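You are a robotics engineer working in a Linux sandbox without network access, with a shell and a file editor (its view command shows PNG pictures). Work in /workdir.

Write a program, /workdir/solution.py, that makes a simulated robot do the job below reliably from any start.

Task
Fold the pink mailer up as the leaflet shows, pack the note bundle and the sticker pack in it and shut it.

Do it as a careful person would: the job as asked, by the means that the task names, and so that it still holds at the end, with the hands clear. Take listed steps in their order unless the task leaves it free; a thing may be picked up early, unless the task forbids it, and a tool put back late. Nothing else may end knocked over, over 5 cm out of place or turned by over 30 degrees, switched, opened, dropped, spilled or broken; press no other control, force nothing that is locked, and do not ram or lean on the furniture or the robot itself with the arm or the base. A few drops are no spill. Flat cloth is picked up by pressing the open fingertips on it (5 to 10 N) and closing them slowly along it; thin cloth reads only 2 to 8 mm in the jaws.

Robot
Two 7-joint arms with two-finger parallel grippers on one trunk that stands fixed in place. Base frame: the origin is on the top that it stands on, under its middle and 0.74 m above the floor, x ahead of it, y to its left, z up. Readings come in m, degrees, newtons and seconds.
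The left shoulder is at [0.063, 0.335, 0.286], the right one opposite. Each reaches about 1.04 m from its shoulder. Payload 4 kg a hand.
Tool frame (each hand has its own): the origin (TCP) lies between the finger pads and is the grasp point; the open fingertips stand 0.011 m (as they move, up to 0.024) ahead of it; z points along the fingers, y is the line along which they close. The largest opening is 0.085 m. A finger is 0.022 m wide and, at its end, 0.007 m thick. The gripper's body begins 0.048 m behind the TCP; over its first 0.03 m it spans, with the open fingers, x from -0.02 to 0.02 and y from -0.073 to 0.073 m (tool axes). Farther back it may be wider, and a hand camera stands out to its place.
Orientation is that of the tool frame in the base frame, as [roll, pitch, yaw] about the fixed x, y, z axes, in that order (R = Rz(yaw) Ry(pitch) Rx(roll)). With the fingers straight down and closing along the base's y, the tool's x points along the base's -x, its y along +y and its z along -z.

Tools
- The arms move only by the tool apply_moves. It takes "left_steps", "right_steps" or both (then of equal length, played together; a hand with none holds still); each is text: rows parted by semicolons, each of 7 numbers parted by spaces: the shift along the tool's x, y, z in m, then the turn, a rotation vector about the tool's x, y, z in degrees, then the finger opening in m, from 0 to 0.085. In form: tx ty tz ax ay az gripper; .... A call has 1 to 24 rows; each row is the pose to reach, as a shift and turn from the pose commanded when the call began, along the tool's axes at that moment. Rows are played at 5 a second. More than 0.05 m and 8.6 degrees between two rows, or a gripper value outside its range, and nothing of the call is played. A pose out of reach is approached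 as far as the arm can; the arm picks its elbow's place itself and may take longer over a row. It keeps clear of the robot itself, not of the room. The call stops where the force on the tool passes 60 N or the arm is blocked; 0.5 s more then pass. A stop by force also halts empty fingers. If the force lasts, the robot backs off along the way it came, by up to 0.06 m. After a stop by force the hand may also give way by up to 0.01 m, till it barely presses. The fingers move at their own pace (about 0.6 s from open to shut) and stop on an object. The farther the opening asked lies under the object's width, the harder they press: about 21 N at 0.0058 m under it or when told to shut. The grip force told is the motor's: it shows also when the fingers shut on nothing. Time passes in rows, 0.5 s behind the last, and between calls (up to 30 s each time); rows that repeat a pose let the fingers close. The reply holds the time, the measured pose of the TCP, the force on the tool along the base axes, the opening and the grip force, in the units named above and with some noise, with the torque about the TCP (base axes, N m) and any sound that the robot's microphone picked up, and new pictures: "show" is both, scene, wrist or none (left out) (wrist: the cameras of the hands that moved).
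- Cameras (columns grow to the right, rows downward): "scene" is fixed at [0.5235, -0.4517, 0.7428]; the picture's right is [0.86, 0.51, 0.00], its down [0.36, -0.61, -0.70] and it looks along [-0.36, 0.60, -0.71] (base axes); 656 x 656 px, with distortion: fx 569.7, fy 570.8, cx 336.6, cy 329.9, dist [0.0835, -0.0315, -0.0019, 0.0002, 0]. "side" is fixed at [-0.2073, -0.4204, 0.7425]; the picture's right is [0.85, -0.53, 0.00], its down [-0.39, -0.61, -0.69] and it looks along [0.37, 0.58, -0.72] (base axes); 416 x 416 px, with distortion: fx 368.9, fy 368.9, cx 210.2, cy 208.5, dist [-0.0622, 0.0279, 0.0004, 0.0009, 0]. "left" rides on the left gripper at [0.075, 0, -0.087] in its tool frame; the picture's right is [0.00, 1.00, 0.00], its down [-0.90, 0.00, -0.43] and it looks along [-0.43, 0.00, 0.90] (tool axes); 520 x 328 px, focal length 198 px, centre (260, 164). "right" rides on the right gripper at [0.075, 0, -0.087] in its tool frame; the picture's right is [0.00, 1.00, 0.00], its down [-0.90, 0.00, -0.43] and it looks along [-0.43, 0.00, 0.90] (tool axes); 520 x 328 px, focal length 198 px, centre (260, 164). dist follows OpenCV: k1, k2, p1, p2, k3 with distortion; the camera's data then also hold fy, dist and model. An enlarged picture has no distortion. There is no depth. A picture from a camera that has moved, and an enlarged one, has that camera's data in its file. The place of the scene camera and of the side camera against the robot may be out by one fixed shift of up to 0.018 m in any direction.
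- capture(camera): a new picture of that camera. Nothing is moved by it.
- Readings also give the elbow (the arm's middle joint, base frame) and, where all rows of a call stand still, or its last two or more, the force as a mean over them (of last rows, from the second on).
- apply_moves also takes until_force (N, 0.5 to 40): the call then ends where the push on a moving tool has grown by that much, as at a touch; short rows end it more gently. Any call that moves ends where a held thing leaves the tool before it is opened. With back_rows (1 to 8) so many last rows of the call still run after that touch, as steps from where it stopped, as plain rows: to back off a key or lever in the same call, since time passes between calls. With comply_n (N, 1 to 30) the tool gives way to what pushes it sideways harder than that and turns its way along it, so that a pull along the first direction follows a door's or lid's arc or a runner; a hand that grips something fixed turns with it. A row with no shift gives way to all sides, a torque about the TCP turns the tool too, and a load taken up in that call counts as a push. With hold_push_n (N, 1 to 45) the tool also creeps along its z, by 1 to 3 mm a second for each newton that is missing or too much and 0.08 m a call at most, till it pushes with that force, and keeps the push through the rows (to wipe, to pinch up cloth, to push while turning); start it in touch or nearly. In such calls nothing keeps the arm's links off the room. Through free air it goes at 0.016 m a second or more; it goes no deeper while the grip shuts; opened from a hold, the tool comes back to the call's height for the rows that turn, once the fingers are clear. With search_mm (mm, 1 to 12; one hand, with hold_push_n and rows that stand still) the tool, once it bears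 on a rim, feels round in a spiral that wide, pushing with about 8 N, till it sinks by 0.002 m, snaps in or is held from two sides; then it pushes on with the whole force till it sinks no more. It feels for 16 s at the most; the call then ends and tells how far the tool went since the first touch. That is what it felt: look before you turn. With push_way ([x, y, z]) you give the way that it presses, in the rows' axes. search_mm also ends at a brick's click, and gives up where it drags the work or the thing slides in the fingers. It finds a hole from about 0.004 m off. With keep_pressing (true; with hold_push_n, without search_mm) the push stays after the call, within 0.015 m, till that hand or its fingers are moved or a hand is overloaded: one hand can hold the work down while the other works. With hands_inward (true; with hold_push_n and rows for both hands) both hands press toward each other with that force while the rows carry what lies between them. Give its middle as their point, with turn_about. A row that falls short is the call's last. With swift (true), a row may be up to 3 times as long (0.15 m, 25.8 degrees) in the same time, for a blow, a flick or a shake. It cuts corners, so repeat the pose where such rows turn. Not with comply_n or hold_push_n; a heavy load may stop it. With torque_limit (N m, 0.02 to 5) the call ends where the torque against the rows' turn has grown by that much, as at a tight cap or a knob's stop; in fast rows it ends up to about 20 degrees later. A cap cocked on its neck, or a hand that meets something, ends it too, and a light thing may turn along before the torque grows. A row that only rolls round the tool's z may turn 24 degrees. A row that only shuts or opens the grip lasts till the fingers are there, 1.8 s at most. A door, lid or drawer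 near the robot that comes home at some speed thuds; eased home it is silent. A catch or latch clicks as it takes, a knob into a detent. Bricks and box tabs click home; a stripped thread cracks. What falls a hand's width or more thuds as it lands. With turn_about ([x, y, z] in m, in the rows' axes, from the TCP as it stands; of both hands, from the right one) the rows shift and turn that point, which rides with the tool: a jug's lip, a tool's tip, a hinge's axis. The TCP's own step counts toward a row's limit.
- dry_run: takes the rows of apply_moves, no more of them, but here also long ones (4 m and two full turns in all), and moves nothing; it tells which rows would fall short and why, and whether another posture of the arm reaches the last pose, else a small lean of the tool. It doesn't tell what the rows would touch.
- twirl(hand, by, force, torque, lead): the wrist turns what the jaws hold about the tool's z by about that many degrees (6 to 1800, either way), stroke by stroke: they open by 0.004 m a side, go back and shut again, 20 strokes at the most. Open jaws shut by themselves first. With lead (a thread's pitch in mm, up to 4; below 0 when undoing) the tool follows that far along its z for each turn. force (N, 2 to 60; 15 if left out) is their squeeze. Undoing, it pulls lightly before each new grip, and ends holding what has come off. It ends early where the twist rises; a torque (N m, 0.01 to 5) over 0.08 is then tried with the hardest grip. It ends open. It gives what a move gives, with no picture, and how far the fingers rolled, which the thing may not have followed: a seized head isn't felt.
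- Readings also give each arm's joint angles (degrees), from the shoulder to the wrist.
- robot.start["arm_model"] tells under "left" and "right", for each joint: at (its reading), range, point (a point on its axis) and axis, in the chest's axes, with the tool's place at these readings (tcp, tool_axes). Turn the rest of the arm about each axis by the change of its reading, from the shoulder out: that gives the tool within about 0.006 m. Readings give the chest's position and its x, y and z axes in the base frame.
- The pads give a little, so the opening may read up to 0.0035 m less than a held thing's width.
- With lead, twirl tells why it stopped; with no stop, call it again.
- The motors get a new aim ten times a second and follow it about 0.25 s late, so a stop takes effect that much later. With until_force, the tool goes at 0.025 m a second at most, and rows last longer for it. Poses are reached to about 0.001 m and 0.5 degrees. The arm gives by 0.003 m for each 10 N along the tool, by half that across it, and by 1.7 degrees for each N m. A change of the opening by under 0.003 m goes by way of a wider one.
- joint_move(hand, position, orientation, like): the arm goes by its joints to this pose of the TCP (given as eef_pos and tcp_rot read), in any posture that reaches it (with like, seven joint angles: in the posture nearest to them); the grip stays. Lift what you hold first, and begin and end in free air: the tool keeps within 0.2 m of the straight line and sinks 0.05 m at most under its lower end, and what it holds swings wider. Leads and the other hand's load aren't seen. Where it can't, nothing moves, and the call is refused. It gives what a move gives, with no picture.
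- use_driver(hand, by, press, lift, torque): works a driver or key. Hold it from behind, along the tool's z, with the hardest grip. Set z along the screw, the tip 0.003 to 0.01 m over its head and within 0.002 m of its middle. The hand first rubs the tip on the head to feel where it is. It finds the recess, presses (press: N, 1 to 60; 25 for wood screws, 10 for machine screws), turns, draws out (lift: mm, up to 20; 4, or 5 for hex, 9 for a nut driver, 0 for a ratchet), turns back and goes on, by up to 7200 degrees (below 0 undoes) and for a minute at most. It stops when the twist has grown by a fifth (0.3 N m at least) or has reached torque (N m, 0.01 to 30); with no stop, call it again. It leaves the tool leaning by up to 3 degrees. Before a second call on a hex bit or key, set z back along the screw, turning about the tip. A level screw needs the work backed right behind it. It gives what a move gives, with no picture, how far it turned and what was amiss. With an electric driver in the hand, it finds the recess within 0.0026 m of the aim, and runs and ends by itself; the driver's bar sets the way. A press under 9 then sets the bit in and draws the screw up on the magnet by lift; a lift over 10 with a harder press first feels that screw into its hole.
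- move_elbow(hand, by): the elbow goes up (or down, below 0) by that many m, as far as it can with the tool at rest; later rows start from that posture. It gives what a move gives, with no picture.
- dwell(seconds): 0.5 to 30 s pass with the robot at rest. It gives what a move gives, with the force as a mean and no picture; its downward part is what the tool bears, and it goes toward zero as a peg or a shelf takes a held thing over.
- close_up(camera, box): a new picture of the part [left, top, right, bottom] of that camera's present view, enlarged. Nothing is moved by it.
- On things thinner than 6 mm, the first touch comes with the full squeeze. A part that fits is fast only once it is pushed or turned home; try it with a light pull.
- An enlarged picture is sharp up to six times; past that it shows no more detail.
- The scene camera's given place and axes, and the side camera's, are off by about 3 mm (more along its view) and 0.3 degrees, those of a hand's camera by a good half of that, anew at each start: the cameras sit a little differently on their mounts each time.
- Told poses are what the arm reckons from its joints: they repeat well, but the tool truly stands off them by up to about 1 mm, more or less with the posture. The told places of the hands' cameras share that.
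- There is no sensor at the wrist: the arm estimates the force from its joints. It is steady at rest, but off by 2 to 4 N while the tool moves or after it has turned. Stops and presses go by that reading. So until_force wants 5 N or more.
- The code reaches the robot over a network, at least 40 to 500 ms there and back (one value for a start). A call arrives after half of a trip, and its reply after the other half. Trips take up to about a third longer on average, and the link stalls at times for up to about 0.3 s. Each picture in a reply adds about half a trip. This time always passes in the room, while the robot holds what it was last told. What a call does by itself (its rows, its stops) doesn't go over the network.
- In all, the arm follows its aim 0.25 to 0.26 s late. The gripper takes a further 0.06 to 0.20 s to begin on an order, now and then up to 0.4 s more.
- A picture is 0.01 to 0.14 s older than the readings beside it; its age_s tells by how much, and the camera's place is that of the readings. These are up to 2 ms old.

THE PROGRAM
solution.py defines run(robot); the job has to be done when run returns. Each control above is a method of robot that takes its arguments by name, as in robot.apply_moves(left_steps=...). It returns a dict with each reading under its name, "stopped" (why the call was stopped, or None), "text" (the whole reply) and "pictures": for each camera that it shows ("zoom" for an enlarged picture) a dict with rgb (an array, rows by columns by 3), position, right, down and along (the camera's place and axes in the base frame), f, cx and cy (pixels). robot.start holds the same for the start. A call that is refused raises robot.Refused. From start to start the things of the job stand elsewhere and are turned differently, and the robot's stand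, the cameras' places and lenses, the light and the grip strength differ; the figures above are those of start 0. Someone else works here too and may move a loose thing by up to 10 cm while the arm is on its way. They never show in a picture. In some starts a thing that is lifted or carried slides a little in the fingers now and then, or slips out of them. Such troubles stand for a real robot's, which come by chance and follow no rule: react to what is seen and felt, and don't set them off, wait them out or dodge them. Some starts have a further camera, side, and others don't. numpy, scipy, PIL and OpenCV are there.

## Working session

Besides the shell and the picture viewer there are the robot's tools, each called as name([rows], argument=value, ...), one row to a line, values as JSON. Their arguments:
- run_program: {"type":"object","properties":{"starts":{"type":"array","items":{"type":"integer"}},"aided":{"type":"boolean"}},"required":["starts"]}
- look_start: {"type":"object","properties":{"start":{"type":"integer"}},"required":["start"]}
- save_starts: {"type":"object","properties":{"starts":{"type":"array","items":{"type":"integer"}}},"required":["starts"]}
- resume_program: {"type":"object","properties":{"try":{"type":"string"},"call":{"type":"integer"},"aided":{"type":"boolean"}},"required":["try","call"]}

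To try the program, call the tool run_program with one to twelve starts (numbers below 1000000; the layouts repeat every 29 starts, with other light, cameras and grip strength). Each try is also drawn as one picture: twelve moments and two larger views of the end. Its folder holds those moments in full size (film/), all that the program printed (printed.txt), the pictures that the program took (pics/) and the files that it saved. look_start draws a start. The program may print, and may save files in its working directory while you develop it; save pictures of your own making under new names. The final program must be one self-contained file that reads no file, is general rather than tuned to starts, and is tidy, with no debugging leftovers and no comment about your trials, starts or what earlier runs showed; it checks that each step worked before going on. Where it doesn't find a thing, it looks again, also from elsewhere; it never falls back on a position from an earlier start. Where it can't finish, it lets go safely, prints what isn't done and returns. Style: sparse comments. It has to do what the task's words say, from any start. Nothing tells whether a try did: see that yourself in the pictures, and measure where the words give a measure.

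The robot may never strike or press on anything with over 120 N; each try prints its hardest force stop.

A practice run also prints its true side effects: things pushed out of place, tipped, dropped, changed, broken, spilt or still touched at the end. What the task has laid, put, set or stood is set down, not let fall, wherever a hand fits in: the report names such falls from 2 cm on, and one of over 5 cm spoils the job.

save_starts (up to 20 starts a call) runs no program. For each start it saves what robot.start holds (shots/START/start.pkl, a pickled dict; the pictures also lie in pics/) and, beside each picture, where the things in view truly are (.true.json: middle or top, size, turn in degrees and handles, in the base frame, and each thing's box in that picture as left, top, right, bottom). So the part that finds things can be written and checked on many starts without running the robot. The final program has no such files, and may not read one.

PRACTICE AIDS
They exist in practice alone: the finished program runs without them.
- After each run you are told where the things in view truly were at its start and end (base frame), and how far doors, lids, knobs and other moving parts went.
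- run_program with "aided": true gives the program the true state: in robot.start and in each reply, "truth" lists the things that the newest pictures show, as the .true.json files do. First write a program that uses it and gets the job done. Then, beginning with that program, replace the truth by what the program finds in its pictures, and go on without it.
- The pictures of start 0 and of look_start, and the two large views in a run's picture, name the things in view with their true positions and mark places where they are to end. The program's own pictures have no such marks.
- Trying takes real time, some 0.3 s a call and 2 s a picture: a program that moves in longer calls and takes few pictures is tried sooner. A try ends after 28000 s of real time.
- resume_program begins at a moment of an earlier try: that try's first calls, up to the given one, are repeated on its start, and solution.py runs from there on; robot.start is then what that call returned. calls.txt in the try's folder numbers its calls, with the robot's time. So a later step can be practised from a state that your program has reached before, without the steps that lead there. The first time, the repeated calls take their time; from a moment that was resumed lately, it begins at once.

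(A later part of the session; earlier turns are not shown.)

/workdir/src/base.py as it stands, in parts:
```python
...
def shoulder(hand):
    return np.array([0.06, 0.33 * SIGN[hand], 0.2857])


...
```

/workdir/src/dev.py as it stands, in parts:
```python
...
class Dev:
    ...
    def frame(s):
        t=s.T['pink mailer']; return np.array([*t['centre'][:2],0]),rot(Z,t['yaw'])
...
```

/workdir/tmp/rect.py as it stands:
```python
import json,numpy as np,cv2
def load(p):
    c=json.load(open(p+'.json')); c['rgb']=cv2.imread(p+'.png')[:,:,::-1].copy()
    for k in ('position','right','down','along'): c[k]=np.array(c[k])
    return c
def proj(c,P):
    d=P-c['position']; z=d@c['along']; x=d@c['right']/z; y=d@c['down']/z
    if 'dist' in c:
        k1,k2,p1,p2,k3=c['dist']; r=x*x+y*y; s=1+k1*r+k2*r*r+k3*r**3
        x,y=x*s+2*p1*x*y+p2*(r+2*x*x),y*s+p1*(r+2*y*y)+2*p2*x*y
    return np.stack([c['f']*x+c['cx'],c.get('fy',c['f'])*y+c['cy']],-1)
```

View /workdir/tmp/m.png

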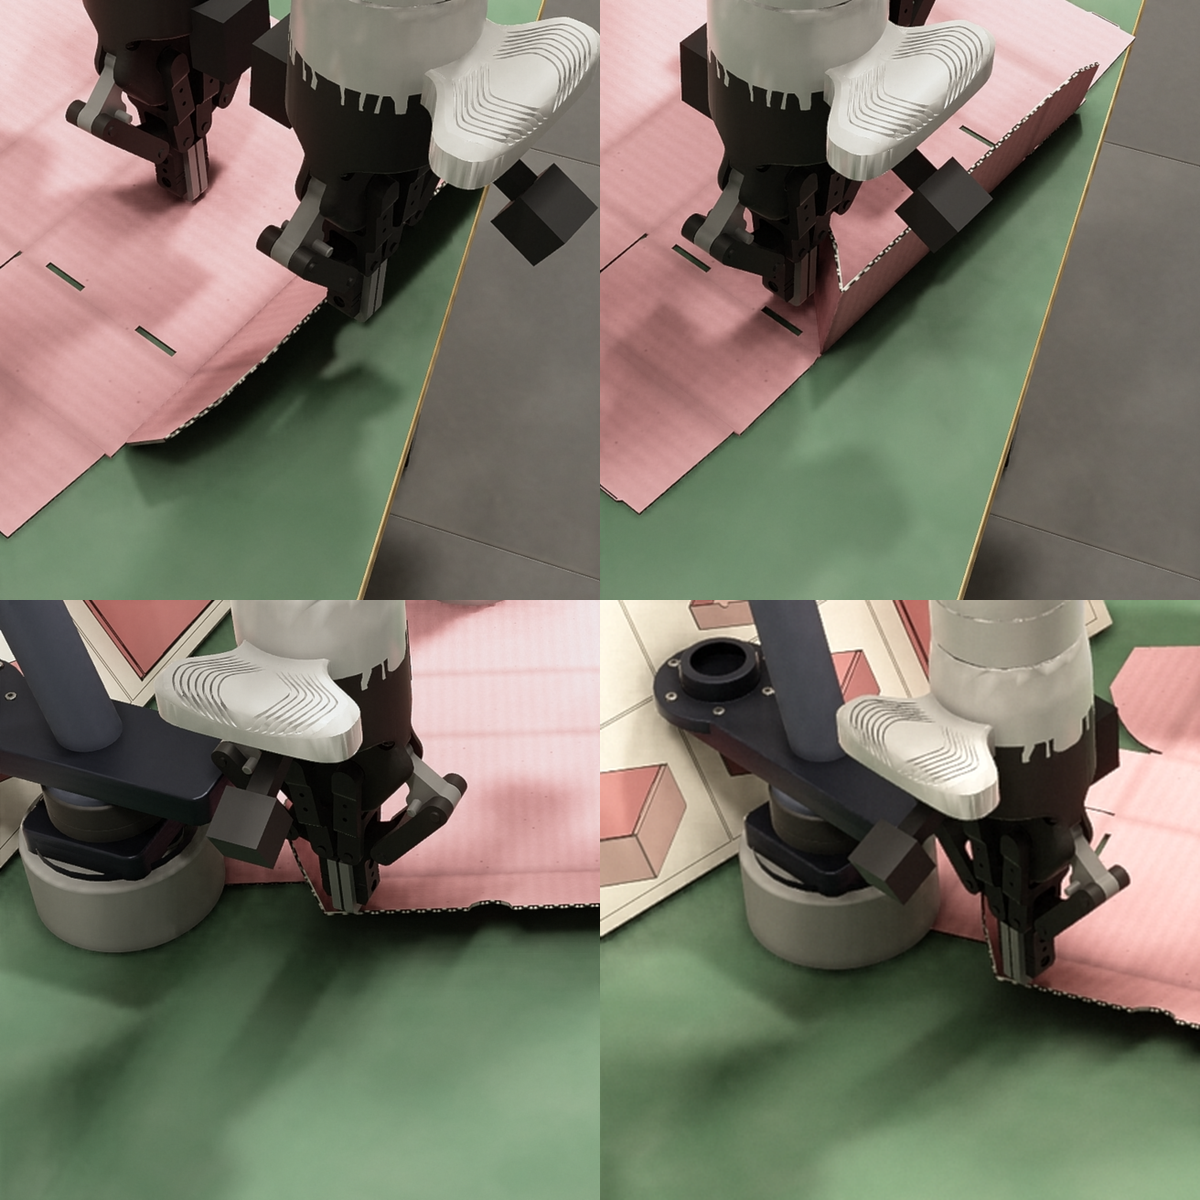

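```bash
cd /workdir
cat > tmp/tri.py <<'E'
import sys; sys.path.insert(0,'/workdir/tmp')
from rect import *
def ray(c,u,v):
    d=c['along']+c['right']*(u-c['cx'])/c['f']+c['down']*(v-c['cy'])/c['f']; return c['position'],d/np.linalg.norm(d)
def tri(rs):
    A=sum(np.eye(3)-np.outer(d,d) for p,d in rs); b=sum((np.eye(3)-np.outer(d,d))@p for p,d in rs); return np.linalg.solve(A,b)
if __name__=='__main__':
    a=load('runs/011_start6/pics/044_zoom'); b=load('runs/011_start6/pics/045_zoom'); print(a['position'],b['position'],a['rgb'].shape,b['rgb'].shape)
    outs=[]
    for c in [a,b]+[load(f'shots/{n}/pics/000_scene') for n in (0,3,8,13)]:
        s=500/c['rgb'].shape[1]; im=cv2.resize(c['rgb'],None,fx=s,fy=s)
        def line(P,col=(255,255,0)): cv2.polylines(im,[(proj(c,np.array(P,float))*s).astype(np.int32)],False,col,1)
        t=np.linspace(0,2*np.pi,30)
        for r,z in ((.05,0),(.05,.04),(.02,.11),(.02,.3),(.02,.5)): line(np.c_[r*np.cos(t),r*np.sin(t),z+0*t])
        for z in (.09,.11): line([[.075,.03,z],[.075,-.03,z],[-.075,-.03,z],[-.075,.03,z],[.075,.03,z]])
        line([[.41,.4,0],[.41,-.4,0],[-.05,-.4,0],[-.05,.4,0],[.41,.4,0]],(255,0,0))
        outs.append(im)
    cv2.imwrite('tmp/m.png',np.vstack([np.hstack(outs[:3]),np.hstack(outs[3:])])[:,:,::-1])
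E
python3 tmp/tri.py
python3 - <<'E'
import json,glob
for n in range(29):
    T={}
    for f in glob.glob(f'/workdir/shots/{n}/pics/*.true.json'):
        for t in json.load(open(f))['things']: T[t['name']]=t
    print(n,*[(T[k]['centre'][:2],T[k]['yaw']) if k in T else None for k in ('pink mailer','note bundle','sticker pack')],[k for k in T if 'mailer' not in k and k not in('note bundle','sticker pack')])
E
```

```text
[ 0.447  -0.5371  0.6949] [ 1.0455 -0.833   1.1756] (656, 656, 3) (416, 416, 3)
0 ([0.162, 0.111], 115.0) ([0.01, -0.187], 61.0) ([0.242, 0.372], 120.0) []
1 ([0.19, -0.013], 107.0) ([0.194, -0.315], -5.0) ([0.049, 0.224], 14.0) ['slotted wall']
2 ([0.175, 0.03], 71.0) ([0.158, -0.209], -137.0) ([0.196, 0.334], -152.0) []
3 ([0.133, -0.026], -81.0) ([0.23, 0.253], -2.0) ([0.27, -0.215], 0.0) ['leaflet']
4 ([0.247, 0.014], 117.0) ([0.316, -0.253], 122.0) ([0.282, 0.353], 136.0) []
5 ([0.177, 0.057], 119.0) ([0.065, -0.195], -158.0) ([0.259, 0.275], -1.0) []
6 ([0.279, 0.023], 69.0) ([0.199, -0.245], 1.0) ([0.155, 0.344], 3.0) []
7 ([0.195, 0.089], 108.0) ([0.201, -0.236], -35.0) ([0.168, 0.388], -16.0) []
8 ([0.133, -0.003], -99.0) ([0.285, 0.257], -114.0) ([0.201, -0.226], 29.0) ['leaflet']
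9 ([0.158, 0.135], 51.0) ([0.036, -0.139], -117.0) ([0.167, 0.364], -114.0) []
10 ([0.265, -0.001], 84.0) ([0.295, -0.275], -23.0) ([0.179, 0.212], 109.0) ['slotted wall']
11 ([0.132, -0.033], -88.0) ([0.121, 0.209], 95.0) ([0.21, -0.363], -60.0) ['leaflet']
12 ([0.189, -0.017], 66.0) ([0.193, -0.307], -119.0) ([0.177, 0.257], 144.0) []
13 ([0.131, -0.135], -101.0) ([0.171, 0.278], -125.0) ([0.217, -0.363], 57.0) ['leaflet']
14 ([0.192, 0.043], 91.0) ([0.097, -0.192], -105.0) ([0.293, 0.305], 49.0) []
15 ([0.167, 0.068], 69.0) ([0.256, -0.279], -100.0) ([0.22, 0.334], 118.0) []
16 ([0.128, -0.114], -101.0) ([0.21, 0.207], 96.0) ([0.234, -0.424], -81.0) ['leaflet']
17 ([0.167, -0.08], 61.0) ([0.167, -0.296], 45.0) ([0.191, 0.268], -175.0) ['slotted wall', 'plywood wall']
18 ([0.212, 0.079], 67.0) ([0.144, -0.218], 69.0) ([0.24, 0.339], -8.0) []
19 ([0.212, 0.073], 63.0) ([0.154, -0.248], 94.0) ([0.26, 0.398], -141.0) []
20 ([0.236, 0.04], 100.0) ([0.156, -0.256], -118.0) ([0.234, 0.376], 87.0) []
21 ([0.177, 0.118], 117.0) ([0.201, -0.292], -21.0) ([0.249, 0.361], 49.0) []
22 ([0.207, -0.016], 104.0) ([0.267, -0.304], 13.0) ([0.04, 0.203], -133.0) ['slotted wall']
23 ([0.226, 0.066], 70.0) ([0.104, -0.181], -40.0) ([0.318, 0.37], -1.0) []
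24 ([0.201, -0.034], 87.0) ([0.236, -0.314], 73.0) ([0.2, 0.343], -81.0) []
25 ([0.162, -0.074], 96.0) ([0.161, -0.319], 68.0) ([0.233, 0.264], -48.0) ['slotted wall', 'plywood wall']
26 ([0.156, 0.136], 120.0) ([0.157, -0.185], -4.0) ([0.156, 0.417], 87.0) []
27 ([0.166, 0.001], 59.0) ([0.216, -0.353], -99.0) ([0.144, 0.259], -35.0) []
28 ([0.212, -0.016], 84.0) ([0.27, -0.386], -47.0) ([0.202, 0.329], -153.0) ['slotted wall', 'plywood wall']
```

View /workdir/tmp/m.png

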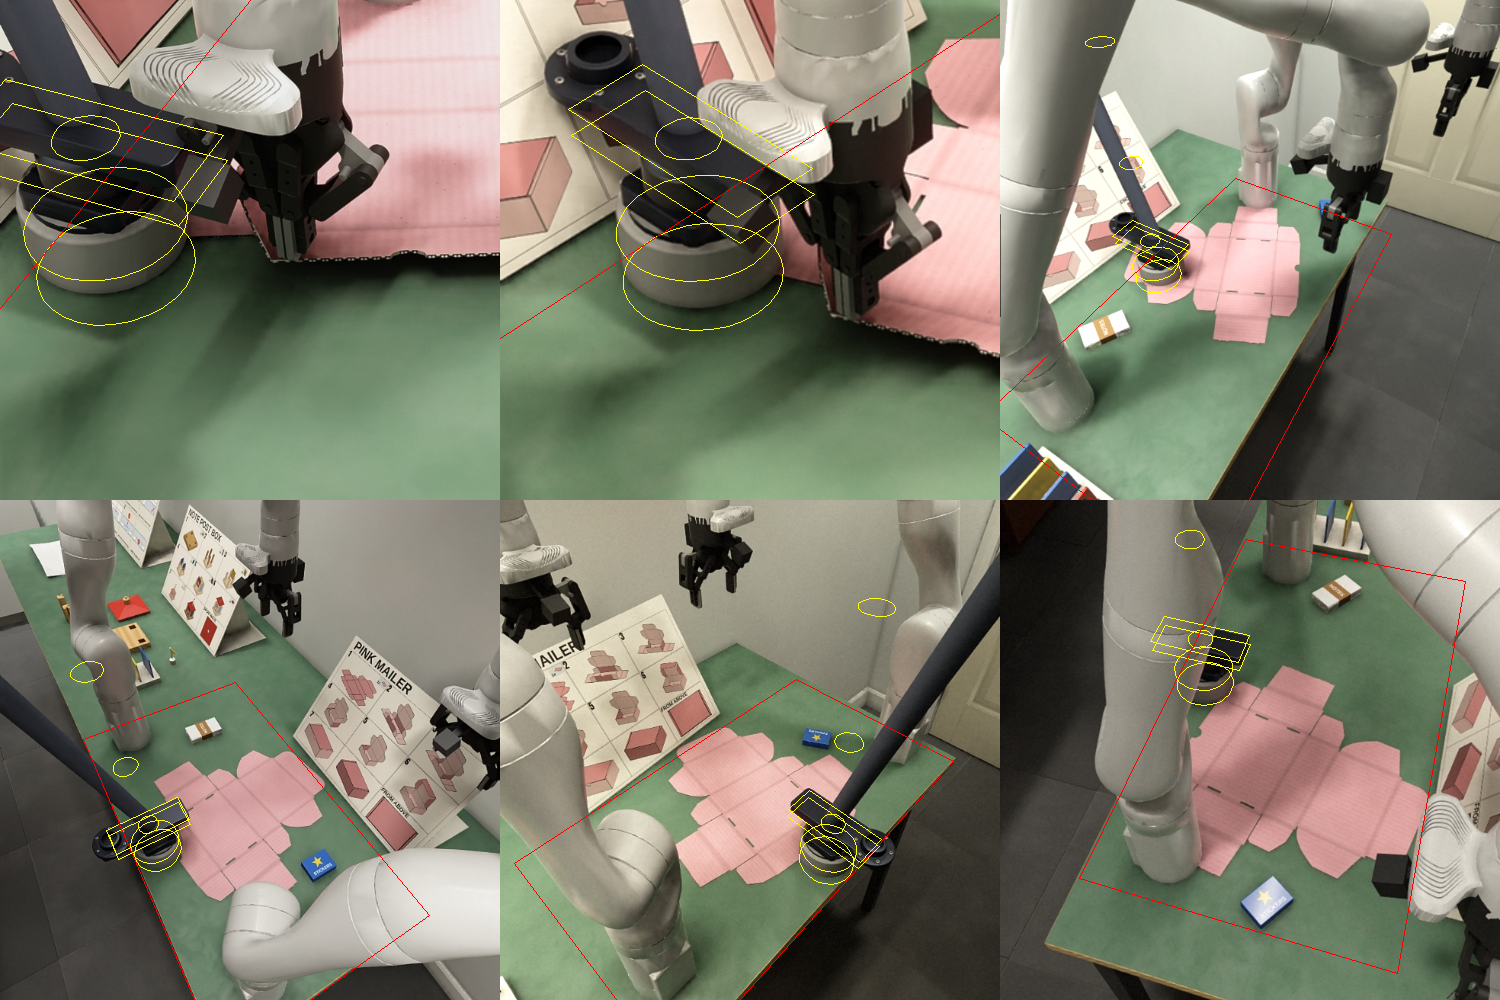

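```bash
cd /workdir && mkdir -p old && mv src/base.py src/dev.py old/ && mv exp/e*.py old/
cat > src/10_math.py <<'E'
from itertools import product
from typing import NamedTuple

import cv2
import numpy as np
from scipy.spatial.distance import cdist
from scipy.spatial.transform import Rotation

HANDS = ('left', 'right')
OTHER = {'left': 'right', 'right': 'left'}
SIGN = {'left': 1, 'right': -1}
X, Y, Z = np.eye(3)
MM = 0.001


class Trouble(Exception):
    """A step could not be done."""


def unit(v):
    v = np.asarray(v, float)
    return v / np.linalg.norm(v)


def cos(deg):
    return np.cos(np.radians(deg))


def sin(deg):
    return np.sin(np.radians(deg))


def wrap(deg):
    return (np.asarray(deg) + 180) % 360 - 180


def heading(v):
    return float(np.degrees(np.arctan2(v[1], v[0])))


def rot(axis, deg):
    x, y, z = unit(axis)
    k = np.array([[0, -z, y], [z, 0, -x], [-y, x, 0]])
    return np.eye(3) + sin(deg) * k + (1 - cos(deg)) * k @ k


def upright(azimuth, lean=(0, 0)):
    """Tool axes with the fingers down, the camera toward azimuth and the wrist leaning by so many degrees in x, y."""
    c, s = cos(azimuth), sin(azimuth)
    R = np.array([[c, s, 0], [s, -c, 0], [0, 0, -1.0]])
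    angle = np.hypot(*lean)
    return rot([-lean[1], lean[0], 0], angle) @ R if angle > 1e-6 else R


def azimuth_and_lean(R):
    up = -R[:, 2]
    lean = up[:2] / (np.hypot(*up[:2]) + 1e-12) * np.degrees(np.arccos(np.clip(up[2], -1, 1)))
    return -heading(upright(0, lean).T @ R[:, 0]), lean


def tip_ahead(width):
    """How far the fingertips stand ahead of the TCP at this opening."""
    return float(np.sqrt(0.0571 ** 2 - (width / 2 - 0.0053) ** 2) - 0.0326)


class Pose(NamedTuple):
    p: np.ndarray
    R: np.ndarray
    width: float

    @property
    def tip(self):
        return self.p + self.R[:, 2] * tip_ahead(self.width)

    def shifted(self, by):
        return self._replace(p=self.p + by)

    def raised(self, mm):
        return self.shifted(Z * mm * MM)

    def backed(self, mm):
        return self.shifted(-self.R[:, 2] * mm * MM)

    def opened(self, mm):
        return self._replace(width=mm * MM)

    def pressing(self, newtons):
        """The aim at which the arm's give makes it press straight down with this force."""
        return self.shifted(self.R @ (np.array([0.15, 0.15, 0.3]) * MM * (self.R.T @ -Z) * newtons))


class Frame(NamedTuple):
    """A place on the table. Points in it are given in mm."""
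    x: float
    y: float
    yaw: float

    def at(self, points):
        return np.asarray(points, float) * MM @ rot(Z, self.yaw).T + [self.x, self.y, 0]

    def local(self, points):
        return (np.asarray(points) - [self.x, self.y, 0]) @ rot(Z, self.yaw) / MM

    def pose(self, tip, azimuth, lean=(0, 0), width=0):
        R = rot(Z, self.yaw) @ upright(azimuth, lean)
        return Pose(self.at(tip) - R[:, 2] * tip_ahead(width * MM), R, width * MM)


E
cat > src/20_body.py <<'E'
# ---------------------------------------------------------------- the robot's body

UPPER_ARM, FOREARM, WRIST = 0.4208, 0.3143, 0.3095
SHOULDER = {hand: np.array([0.06, 0.33 * SIGN[hand], 0.2857]) for hand in HANDS}
CAMERA_AT = np.array([0.075, 0.0, -0.087])
CAMERA_AXES = np.array([[0, 1, 0], [-0.902, 0, -0.431], [-0.431, 0, 0.902]]).T
HAND_BALLS = MM * np.array([
    [0, 20, -72, 22], [0, -20, -72, 22], [0, 0, -125, 42], [0, 0, -165, 46], [0, 0, -210, 46], [0, 0, -260, 48],
    [0, 0, -310, 60], [-40, 0, -95, 20], [-40, 0, -112, 20], [81, 0, -100, 23], [52, 0, -110, 14],
    [58, 27, -154, 25], [58, -27, -154, 25], [58, 0, -154, 25]])


def chain(a, b, radius, count):
    return np.c_[np.linspace(a, b, count), np.full(count, radius)]


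POST = np.vstack([chain([0, 0, 0.02], [0, 0, 0.06], 0.052, 3), chain([0, 0, 0.12], [-0.16, 0, 0.6], 0.025, 16)]
                 + [chain([-0.08, y, 0.108], [0.058, y, 0.108], 0.019, 8) for y in (-0.017, 0.017)])


def posture(hand, pose):
    """The elbow's place, the last joint's angle and the margin (degrees) left to the elbow's and wrist's limits."""
    w = pose.p - WRIST * pose.R[:, 2] - SHOULDER[hand]
    d = np.clip(np.linalg.norm(w), 0.15, UPPER_ARM + FOREARM - 0.001)
    n = unit(w)
    along = (UPPER_ARM ** 2 - FOREARM ** 2 + d * d) / (2 * d)
    elbow = along * n + np.sqrt(UPPER_ARM ** 2 - along ** 2) * unit(Z - n * n[2] + 1e-9)
    fore = unit(n * d - elbow)
    bend = np.degrees(np.arccos(fore @ elbow / UPPER_ARM))
    flex = np.degrees(np.arccos(np.clip(fore @ pose.R[:, 2], -1, 1)))
    roll = SIGN[hand] * -heading(pose.R.T @ fore)
    return elbow + SHOULDER[hand], roll, min(144 - bend, bend - 25, 115 - flex, flex - 12)


def hand_balls(pose):
    half, tip = pose.width / 2, tip_ahead(pose.width)
    pivot = np.array([0, half + 0.018, tip - 0.053, 0.015])
    knuckle = np.array([0, 0.046 + 0.2 * half, -0.062 - 0.35 * half, 0.019])
    finger = np.array([[0, half + 0.001, tip - 0.011, 0.011], [0, half + 0.002, tip - 0.029, 0.012],
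                       pivot, (pivot + knuckle) / 2, knuckle])
    balls = np.vstack([finger, finger * [1, -1, 1, 1], HAND_BALLS])
    return np.c_[balls[:, :3] @ pose.R.T + pose.p, balls[:, 3]]


def moving_balls(hand, pose):
    return np.vstack([hand_balls(pose), chain(pose.p - WRIST * pose.R[:, 2], posture(hand, pose)[0], 0.055, 7)])


def pedestal(hand):
    return chain(SHOULDER[hand] * [1, 1, 0], SHOULDER[hand], 0.055, 7)


def arm_balls(hand, pose):
    return np.vstack([moving_balls(hand, pose), chain(SHOULDER[hand], posture(hand, pose)[0], 0.065, 8)])


FIXTURES = np.vstack([POST, pedestal('left'), pedestal('right')])


def gap(a, b):
    if not len(a) or not len(b):
        return 1.0
    return float((cdist(a[:, :3], b[:, :3]) - a[:, 3:] - b[:, 3]).min())


def comfort(hand, path):
    """Above 0 where a hand can follow these poses clear of its limits and the robot; 1 is ample."""
    _, rolls, margins = zip(*(posture(hand, pose) for pose in path))
    rolls = np.degrees(np.unwrap(np.radians(rolls)))
    room = min(gap(hand_balls(pose), FIXTURES) for pose in path)
    return min(min(margins) / 8, (168 - np.abs(rolls).max()) / 25, (room - 0.004) / 0.025, 1.0)


def sprawl(path):
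    """How far the hand strays low down beyond the cleared part of the table, where other things may stand."""
    balls = np.vstack([hand_balls(pose) for pose in path])
    x, y, z, r = balls[balls[:, 2] - balls[:, 3] < 0.27].T
    return float(np.max([x + r - 0.40 - 0.3 * z, -0.07 - x + r, np.abs(y) + r - 0.39 - 2 * np.maximum(z - r - 0.13, 0)],
                        initial=0.0))


E
cat > src/30_card.py <<'E'
# ---------------------------------------------------------------- the mailer
# Its frame: x along the front wall, y toward the lid, mm. A side is +1 or -1, the sign of x.

THICK = 1.6


class Panel(NamedTuple):
    parent: object
    outward: tuple
    hinge: float
    outline: np.ndarray


def _panels():
    def both(half):
        return np.array(half + [(-x, y) for x, y in reversed(half)], float)

    notch = [(10 * cos(a), -112.3 + 10 * sin(a)) for a in (0, 35, 70)]
    corner = [(53.3 + 20 * cos(a), 252.5 + 20 * sin(a)) for a in (0, 30, 60, 90)]
    panels = {
        'base': Panel(None, (0, 0), 0, both([(85.7, -56), (85.7, 56)])),
        'front': Panel('base', (0, -1), 56, both([(83.5, -56), (83.5, -112.3)] + notch)),
        'back': Panel('base', (0, 1), 56, both([(83.5, 56), (83.5, 112.9)])),
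        'lid': Panel('back', (0, 1), 112.9, both([(77.5, 112.9), (77.5, 222.4)])),
        'flap': Panel('lid', (0, 1), 222.4, both([(73.3, 222.4)] + corner))}
    ear = np.array([(83.5, 57.5), (130.5, 57.5), (134.5, 61.5), (134.5, 95.5), (110, 109.3), (83.5, 111.3)])
    wing = np.array([(77.5, 114), (90, 117), (100, 123), (110, 134), (126, 161), (126, 199), (77.5, 217)])
    for s in (1, -1):
        def across(half):
            return both([(y, x) for x, y in half])[:, ::-1] * [s, 1]

        panels['front ear', s] = Panel('front', (s, 0), 83.5, ear * [s, -1])
        panels['back ear', s] = Panel('back', (s, 0), 83.5, ear * [s, 1])
        panels['wing', s] = Panel('lid', (s, 0), 77.5, wing * [s, 1])
        panels['outer', s] = Panel('base', (s, 0), 85.7, across([(85.7, 56.3), (142.8, 56.3)]))
        panels['rim', s] = Panel(('outer', s), (s, 0), 142.8, across([(142.8, 54), (147.6, 54)]))
        panels['inner', s] = Panel(('rim', s), (s, 0), 147.6, across([(147.6, 53.5), (201.7, 50.5)]))
    return panels


PANELS = _panels()


def placements(angles):
    """For each panel, the turn and shift that take it from the flat blank to where these crease angles put it."""
    placed = {'base': (np.eye(3), Z * THICK / 2)}
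    for name, panel in PANELS.items():
        if panel.parent:
            out = np.array([*panel.outward, 0.0])
            turn = rot([out[1], -out[0], 0], angles.get(name, 0.0))
            R, t = placed[panel.parent]
            placed[name] = (R @ turn, t + R @ (out - turn @ out) * panel.hinge)
    return placed


def on_panel(placement, points):
    R, t = placement
    return np.asarray(points, float) @ R[:, :2].T + t


def _dots(outline, step=12.0):
    rim = [np.linspace(a, b, int(np.linalg.norm(b - a) / step) + 1, endpoint=False)
           for a, b in zip(outline, np.roll(outline, -1, 0))]
    low, high = outline.min(0), outline.max(0)
    grid = product(np.arange(low[0] + step, high[0], step), np.arange(low[1] + step, high[1], step))
    return np.vstack(rim + [p for p in grid if cv2.pointPolygonTest(outline.astype(np.float32), p, False) > 0])


DOTS = {name: _dots(panel.outline) for name, panel in PANELS.items()}


def card_balls(frame, angles, names=PANELS):
    placed = placements(angles)
    points = frame.at(np.vstack([on_panel(placed[name], DOTS[name]) for name in names]))
    return np.c_[points, np.full(len(points), 0.001)]


E
cat > src/40_arms.py <<'E'
# ---------------------------------------------------------------- moving the arms

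def blend(a, b, f):
    turn = Rotation.from_matrix(a.R.T @ b.R).as_rotvec()
    return Pose(a.p + f * (b.p - a.p), a.R @ Rotation.from_rotvec(f * turn).as_matrix(),
                a.width + f * (b.width - a.width))


def rows_between(a, b, step=0.045):
    turn = np.degrees(np.arccos(np.clip((np.trace(a.R.T @ b.R) - 1) / 2, -1, 1)))
    return max(np.linalg.norm(b.p - a.p) / step, turn / 8.2)


def swing(hand, a, b, height, long_way):
    """Rows that lift the fingertips to a height, swing the wrist round its shoulder and come down on b."""
    ends = []
    for pose in (a, b):
        azimuth, lean = azimuth_and_lean(pose.R)
        w = pose.p - WRIST * pose.R[:, 2] - SHOULDER[hand] + Z * max(0.0, height - pose.tip[2])
        ends.append(np.array([heading(w), np.hypot(*w[:2]), w[2], azimuth, *lean, pose.width]))
    turn = wrap(ends[1][3] - ends[0][3])
    ends[1][3] = ends[0][3] + turn - long_way * 360 * np.sign(turn)
    over = []
    for bearing, radius, z, azimuth, lx, ly, width in np.linspace(*ends, 25):
        R = upright(azimuth, (lx, ly))
        over.append(Pose(SHOULDER[hand] + [radius * cos(bearing), radius * sin(bearing), z] + WRIST * R[:, 2], R, width))
    levels = np.linspace(over[0].tip[2], over[-1].tip[2], len(over))
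    way = [a] + [pose.shifted(Z * (level - pose.tip[2])) for pose, level in zip(over, levels)] + [b]
    cost = np.cumsum([0] + [rows_between(p, q) + 1e-9 for p, q in zip(way, way[1:])])
    marks = np.interp(np.linspace(0, cost[-1], int(cost[-1] * 1.02) + 2)[1:], cost, np.arange(len(way)))
    return [blend(way[int(m)], way[min(int(m) + 1, len(way) - 1)], m % 1) for m in marks]


class Arms:
    def __init__(self, robot):
        self.robot = robot
        self.reading = robot.start
        self.aim = {hand: self.measured(hand) for hand in HANDS}

    def measured(self, hand):
        R = Rotation.from_euler('xyz', self.reading[hand + '_tcp_rot'], degrees=True).as_matrix()
        return Pose(np.array(self.reading[hand + '_eef_pos']), R, float(np.clip(self.reading[hand + '_width'], 0, 0.085)))

    def force(self, hand):
        return np.array(self.reading[hand + '_wrist_force'])

    def resync(self, hands):
        for hand in hands:
            self.aim[hand] = self.measured(hand)._replace(width=self.aim[hand].width)

    def _play(self, rows, **options):
        for hand, poses in rows.items():
            p, R, _ = self.aim[hand]
            options[hand + '_steps'] = '; '.join(' '.join('%.5f' % v for v in (
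                *R.T @ (pose.p - p), *Rotation.from_matrix(R.T @ pose.R).as_rotvec(degrees=True),
                np.clip(pose.width, 0, 0.085))) for pose in poses)
        self.reading = self.robot.apply_moves(**options)
        stop = self.reading['stopped']
        done = len(next(iter(rows.values())))
        if stop:
            told = re.search(r'in row (\d+)', self.reading['text'])
            done = min(done, int(told.group(1))) if told else done
        for hand, poses in rows.items():
            self.aim[hand] = poses[done - 1]
        if stop:
            self.resync(rows)
        return done, stop

    def move(self, paths, step=45, hold=0, **options):
        """Lead the hands through their poses in step with each other, by step mm a row; tells whether a touch ended it."""
        paths = {hand: [path] if isinstance(path, Pose) else list(path) for hand, path in paths.items()}
        rows = {hand: [self.aim[hand]] for hand in paths}
        for i in range(max(map(len, paths.values()))):
            legs = {hand: (rows[hand][-1], path[min(i, len(path) - 1)]) for hand, path in paths.items()}
            count = max(int(rows_between(a, b, step * MM) - 1e-6) + 1 for a, b in legs.values())
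            for hand, (a, b) in legs.items():
                rows[hand] += [blend(a, b, (k + 1) / count) for k in range(count)]
        rows = {hand: poses[1:] + poses[-1:] * hold for hand, poses in rows.items()}
        stops = 0
        while any(rows.values()):
            done, stop = self._play({hand: poses[:24] for hand, poses in rows.items()}, **options)
            if stop and 'left the tool' in str(stop) and stops < 8:
                stops, done = stops + 1, done - 1
                gaps = max(int(rows_between(self.aim[hand], poses[done], step * MM)) for hand, poses in rows.items())
                rows = {hand: [blend(self.aim[hand], poses[done], (k + 1) / (gaps + 1)) for k in range(gaps)] + poses[done:]
                        for hand, poses in rows.items()}
            elif stop and 'until_force' in options:
                return True
            elif stop:
                raise Trouble('a move was stopped: %s' % stop)
            else:
                rows = {hand: poses[done:] for hand, poses in rows.items()}
        return False

    def grip(self, widths, hold=1):
        self.move({hand: self.aim[hand].opened(mm) for hand, mm in widths.items()}, hold=hold)

    def _route(self, hand, start, goal, obstacles, floor):
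        """The shortest swing that keeps clear, or else the clearest one, with its lack of room."""
        wanted = min(0.02, *(gap(moving_balls(hand, pose), obstacles) - 0.002 for pose in (start, goal)))
        roll = self.reading[hand + '_joint angles'][6]
        routes = []
        for height, long_way in product((0.0, 0.05, 0.09, 0.14, 0.2, 0.26, 0.32), (0, 1)):
            rows = swing(hand, start, goal, max(height, floor), long_way)
            _, rolls, margins = zip(*(posture(hand, pose) for pose in rows))
            if abs(np.degrees(np.unwrap(np.radians([roll, *rolls]))[-1])) > 180:
                continue
            lack = max(wanted - min(gap(moving_balls(hand, pose), obstacles) for pose in rows), -min(margins) * MM, 0)
            routes.append((lack, len(rows), rows))
            if lack == 0:
                break
        return min(routes, key=lambda route: route[:2], default=(1.0, 0, []))[::2]

    def travel(self, goals, obstacles, floor=0.0):
        """Bring the hands to their goals through free air, together where they can and else in turn."""
        obstacles = np.vstack([FIXTURES, obstacles])

        def route(hand, other_at):
            others = [] if other_at is None else [arm_balls(OTHER[hand], other_at)]
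            return self._route(hand, self.aim[hand], goals[hand], np.vstack([obstacles] + others), floor)

        def plans():
            if len(goals) == 2:
                (lack_l, left), (lack_r, right) = route('left', None), route('right', None)
                gaps = [gap(arm_balls('left', left[min(i, len(left) - 1)]), arm_balls('right', right[min(i, len(right) - 1)]))
                        for i in range(max(len(left), len(right)))] if left and right else [0]
                yield max(lack_l, lack_r, min(0.02, gaps[0], gaps[-1]) - min(gaps)), [{'left': left, 'right': right}]
            for first in goals:
                legs = [(first, route(first, self.aim[OTHER[first]]))]
                if OTHER[first] in goals:
                    legs.append((OTHER[first], route(OTHER[first], goals[first])))
                yield max(lack for _, (lack, _) in legs), [{hand: rows} for hand, (_, rows) in legs]

        best = (np.inf, [])
        for plan in plans():
            best = min(best, plan, key=lambda p: p[0])
            if best[0] <= 0.001:
                break
        if best[0] > 0.012:
            raise Trouble('no clear way for the hands')
        for paths in best[1]:
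            self.move(paths)
        self.resync(goals)
        for hand, goal in goals.items():
            if rows_between(self.aim[hand], goal, 0.012) > 0.6:
                raise Trouble('the %s hand fell short of its place' % hand)


E
sed -i '1i import re' src/10_math.py
cat > tmp/t1.py <<'E'
import glob
for f in sorted(glob.glob('/workdir/src/[0-4]*.py')): exec(open(f).read())
import pickle
for n in (0,3,8):
    s=pickle.load(open(f'/workdir/shots/{n}/start.pkl','rb'))
    class R: start=s
    a=Arms(R)
    for h in HANDS: print(h,a.aim[h].p,posture(h,a.aim[h]),s[h+'_joint angles'],s[h+'_elbow'],azimuth_and_lean(a.aim[h].R))
print(azimuth_and_lean(upright(50,(10,-20))))
print([k for k in s])
import numpy as np
for n in range(29):
    s=pickle.load(open(f'/workdir/shots/{n}/start.pkl','rb')); print(n,s['left_eef_pos'],s['right_eef_pos'],np.round(s['left_joint angles']).astype(int),np.round(s['right_joint angles']).astype(int))
E
python3 tmp/t1.py
```

```text
left [0.43   0.4566 0.2672] (array([0.1542037 , 0.36209541, 0.69456207]), -161.22423550064352, np.float64(45.65600678074965)) [29.0, 21.6, 66.2, 99.8, -20.6, 72.2, -137.9] [0.2049, 0.2599, 0.6751] (-180.0, array([ 1.22464680e-17, -9.99999999e-02]))
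right [0.3704 0.0665 0.2474] (array([ 0.18591678, -0.16937456,  0.65369059]), 128.01342547250803, np.float64(43.01498350162893)) [51.7, 29.1, -0.2, 78.8, 0.0, 72.0, 128.1] [0.1909, -0.1729, 0.6538] (179.9, array([-0.00017453, -0.09999985]))
left [0.4144 0.1998 0.3113] (array([0.12830933, 0.30496989, 0.70016347]), 159.6915714096581, np.float64(39.754688283441624)) [-10.5, 13.3, -38.1, 93.7, 8.4, 75.9, 150.9] [0.15, 0.3541, 0.6959] (-179.80008726650692, array([-0.10034835,  0.09965038]))
right [ 0.4665 -0.2789  0.3019] (array([ 0.1653188 , -0.31676066,  0.69289198]), 172.8350877663243, np.float64(40.02739689862777)) [-40.3, 36.6, -82.5, 88.9, 36.3, 86.4, 137.0] [0.241, -0.497, 0.627] (180.0, array([0., 0.]))
left [0.4085 0.2119 0.3403] (array([0.11469136, 0.31135237, 0.70251382]), 161.05084309413945, np.float64(34.71748142527717)) [-27.6, 15.5, -59.8, 90.4, 13.6, 81.9, 146.7] [0.1508, 0.3871, 0.6931] (-179.8999127334931, array([-0.09982521, -0.10017443]))
right [ 0.4359 -0.1456  0.3054] (array([ 0.16150889, -0.280279  ,  0.69103493]), 154.01514929764141, np.float64(39.152464246285646)) [-1.6, 19.7, -38.6, 87.4, 12.5, 77.2, 142.0] [0.1981, -0.34, 0.6829] (-179.8999127334931, array([-0.09982521, -0.10017443]))
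(50.0, array([ 10., -20.]))
['stopped', 'text', 'time_s', 'left_eef_pos', 'left_tcp_rot', 'left_wrist_force', 'left_moment', 'left_width', 'left_finger_force', 'left_joint angles', 'left_elbow', 'right_eef_pos', 'right_tcp_rot', 'right_wrist_force', 'right_moment', 'right_width', 'right_finger_force', 'right_joint angles', 'right_elbow', 'chest position', 'chest axes', 'pictures', 'arm_model']
0 [0.43, 0.4566, 0.2672] [0.3704, 0.0665, 0.2474] [  29   22   66  100  -21   72 -138] [ 52  29   0  79   0  72 128]
1 [0.4488, 0.0978, 0.26] [0.5462, -0.3846, 0.266] [ 11  25 -29  87  12  71 138] [  24   32   52   81  -25   79 -152]
2 [0.4783, 0.3491, 0.2803] [0.4586, -0.0368, 0.2481] [  43   26   68   93  -25   77 -151] [ 29  29 -11  80   6  72 139]
3 [0.4144, 0.1998, 0.3113] [0.4665, -0.2789, 0.3019] [-10  13 -38  94   8  76 151] [-40  37 -82  89  36  86 137]
4 [0.4534, 0.2998, 0.2619] [0.4393, -0.134, 0.2713] [-45  36 -80  97  36  78 139] [  1  22 -37  90  14  72 139]
5 [0.4051, 0.3632, 0.2905] [0.5344, -0.0932, 0.2496] [113 -42  76 104  40  88 137] [ 10  36 -30  71  17  77 141]
6 [0.4837, 0.2478, 0.2776] [0.4408, -0.1309, 0.2659] [-29  31 -63  88  28  78 143] [  2  23 -36  91  14  71 139]
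7 [0.4282, 0.4581, 0.3123] [0.3763, -0.0075, 0.3137] [   4   12   29   93   -6   76 -154] [ 44  20  -2  81   1  79 134]
8 [0.4085, 0.2119, 0.3403] [0.4359, -0.1456, 0.3054] [-28  16 -60  90  14  82 147] [ -2  20 -39  87  12  77 142]
9 [0.4741, 0.5546, 0.2936] [0.4527, 0.0834, 0.2941] [  -7   25   34   81  -14   79 -139] [ 46  38  -1  56   0  87 133]
10 [0.4451, 0.1182, 0.2687] [0.4843, -0.2473, 0.3086] [  7  23 -31  89  12  72 140] [-32  35 -74  84  34  86 138]
11 [0.544, -0.0011, 0.3266] [0.5401, -0.4353, 0.2881] [ 26  42 -23  43  15  96 138] [  18   32   54   78  -26   83 -146]
12 [0.4462, 0.1142, 0.2975] [0.4875, -0.2406, 0.2455] [  6  22 -34  84  13  77 139] [-24  31 -56  92  26  72 144]
13 [0.4532, -0.0785, 0.2917] [0.4198, -0.4642, 0.3037] [ 54  37  18  57 -11  87 140] [  16   13   46   96  -10   75 -148]
14 [0.4792, 0.3936, 0.3131] [0.4527, -0.0762, 0.3387] [  37   26   71   88  -25   83 -146] [ 22  22 -16  73   6  85 142]
15 [0.4313, 0.3314, 0.2637] [0.4512, -0.0897, 0.3182] [-54  35 -84 101  36  78 142] [ 17  22 -22  78   8  81 141]
16 [0.5423, -0.0265, 0.3344] [0.4145, -0.4394, 0.334] [ 34  44  -9  36   6 100 141] [  28   11   56   94   -9   80 -151]
17 [0.3763, 0.0117, 0.2524] [0.5153, -0.3859, 0.2749] [ 51  22   8  90  -3  69 138] [  31   30   61   86  -27   79 -148]
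18 [0.4129, 0.4058, 0.3381] [0.376, 0.0153, 0.2493] [  27    8   46   94   -6   80 -160] [ 47  24  -1  86   0  70 132]
19 [0.4232, 0.4279, 0.2886] [0.3731, -0.0464, 0.3012] [  34   16   64  100  -15   74 -147] [ 36  17  -9  88   2  76 136]
20 [0.3966, 0.2321, 0.2912] [0.3735, -0.0453, 0.3174] [ -5   9 -24 101   4  71 160] [ 36  16  -9  86   3  78 135]
21 [0.5227, 0.4684, 0.2446] [0.3745, 0.0345, 0.2417] [  18   35   59   85  -30   77 -136] [ 48  26  -2  84   1  69 130]
22 [0.4441, 0.1189, 0.3061] [0.4505, -0.3041, 0.3344] [  3  22 -38  84  14  79 138] [-47  33 -86  87  33  90 142]
23 [0.4537, 0.4276, 0.2769] [0.3763, 0.0018, 0.2707] [  28   20   57   96  -18   73 -147] [ 46  22   0  86   0  72 134]
24 [0.4448, 0.1157, 0.249] [0.4841, -0.2472, 0.2644] [  7  24 -32  91  14  69 138] [-24  28 -53  90  23  74 148]
25 [0.4576, 0.0443, 0.265] [0.5163, -0.4842, 0.2729] [ 23  28 -20  79  10  74 136] [  11   30   48   82  -22   78 -142]
26 [0.0649, 0.801, 0.2794] [0.3767, 0.0108, 0.2735] [-80  24  14  82  -6  75 -85] [ 46  23  -2  84   1  73 132]
27 [0.4332, 0.1548, 0.2855] [0.4784, -0.2578, 0.2406] [ -2  19 -37  91  12  73 143] [-25  28 -52  94  24  69 148]
28 [0.4304, 0.1619, 0.3216] [0.4586, -0.2919, 0.2314] [ -3  17 -37  87  10  79 145] [-33  26 -54 100  23  66 152]
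```

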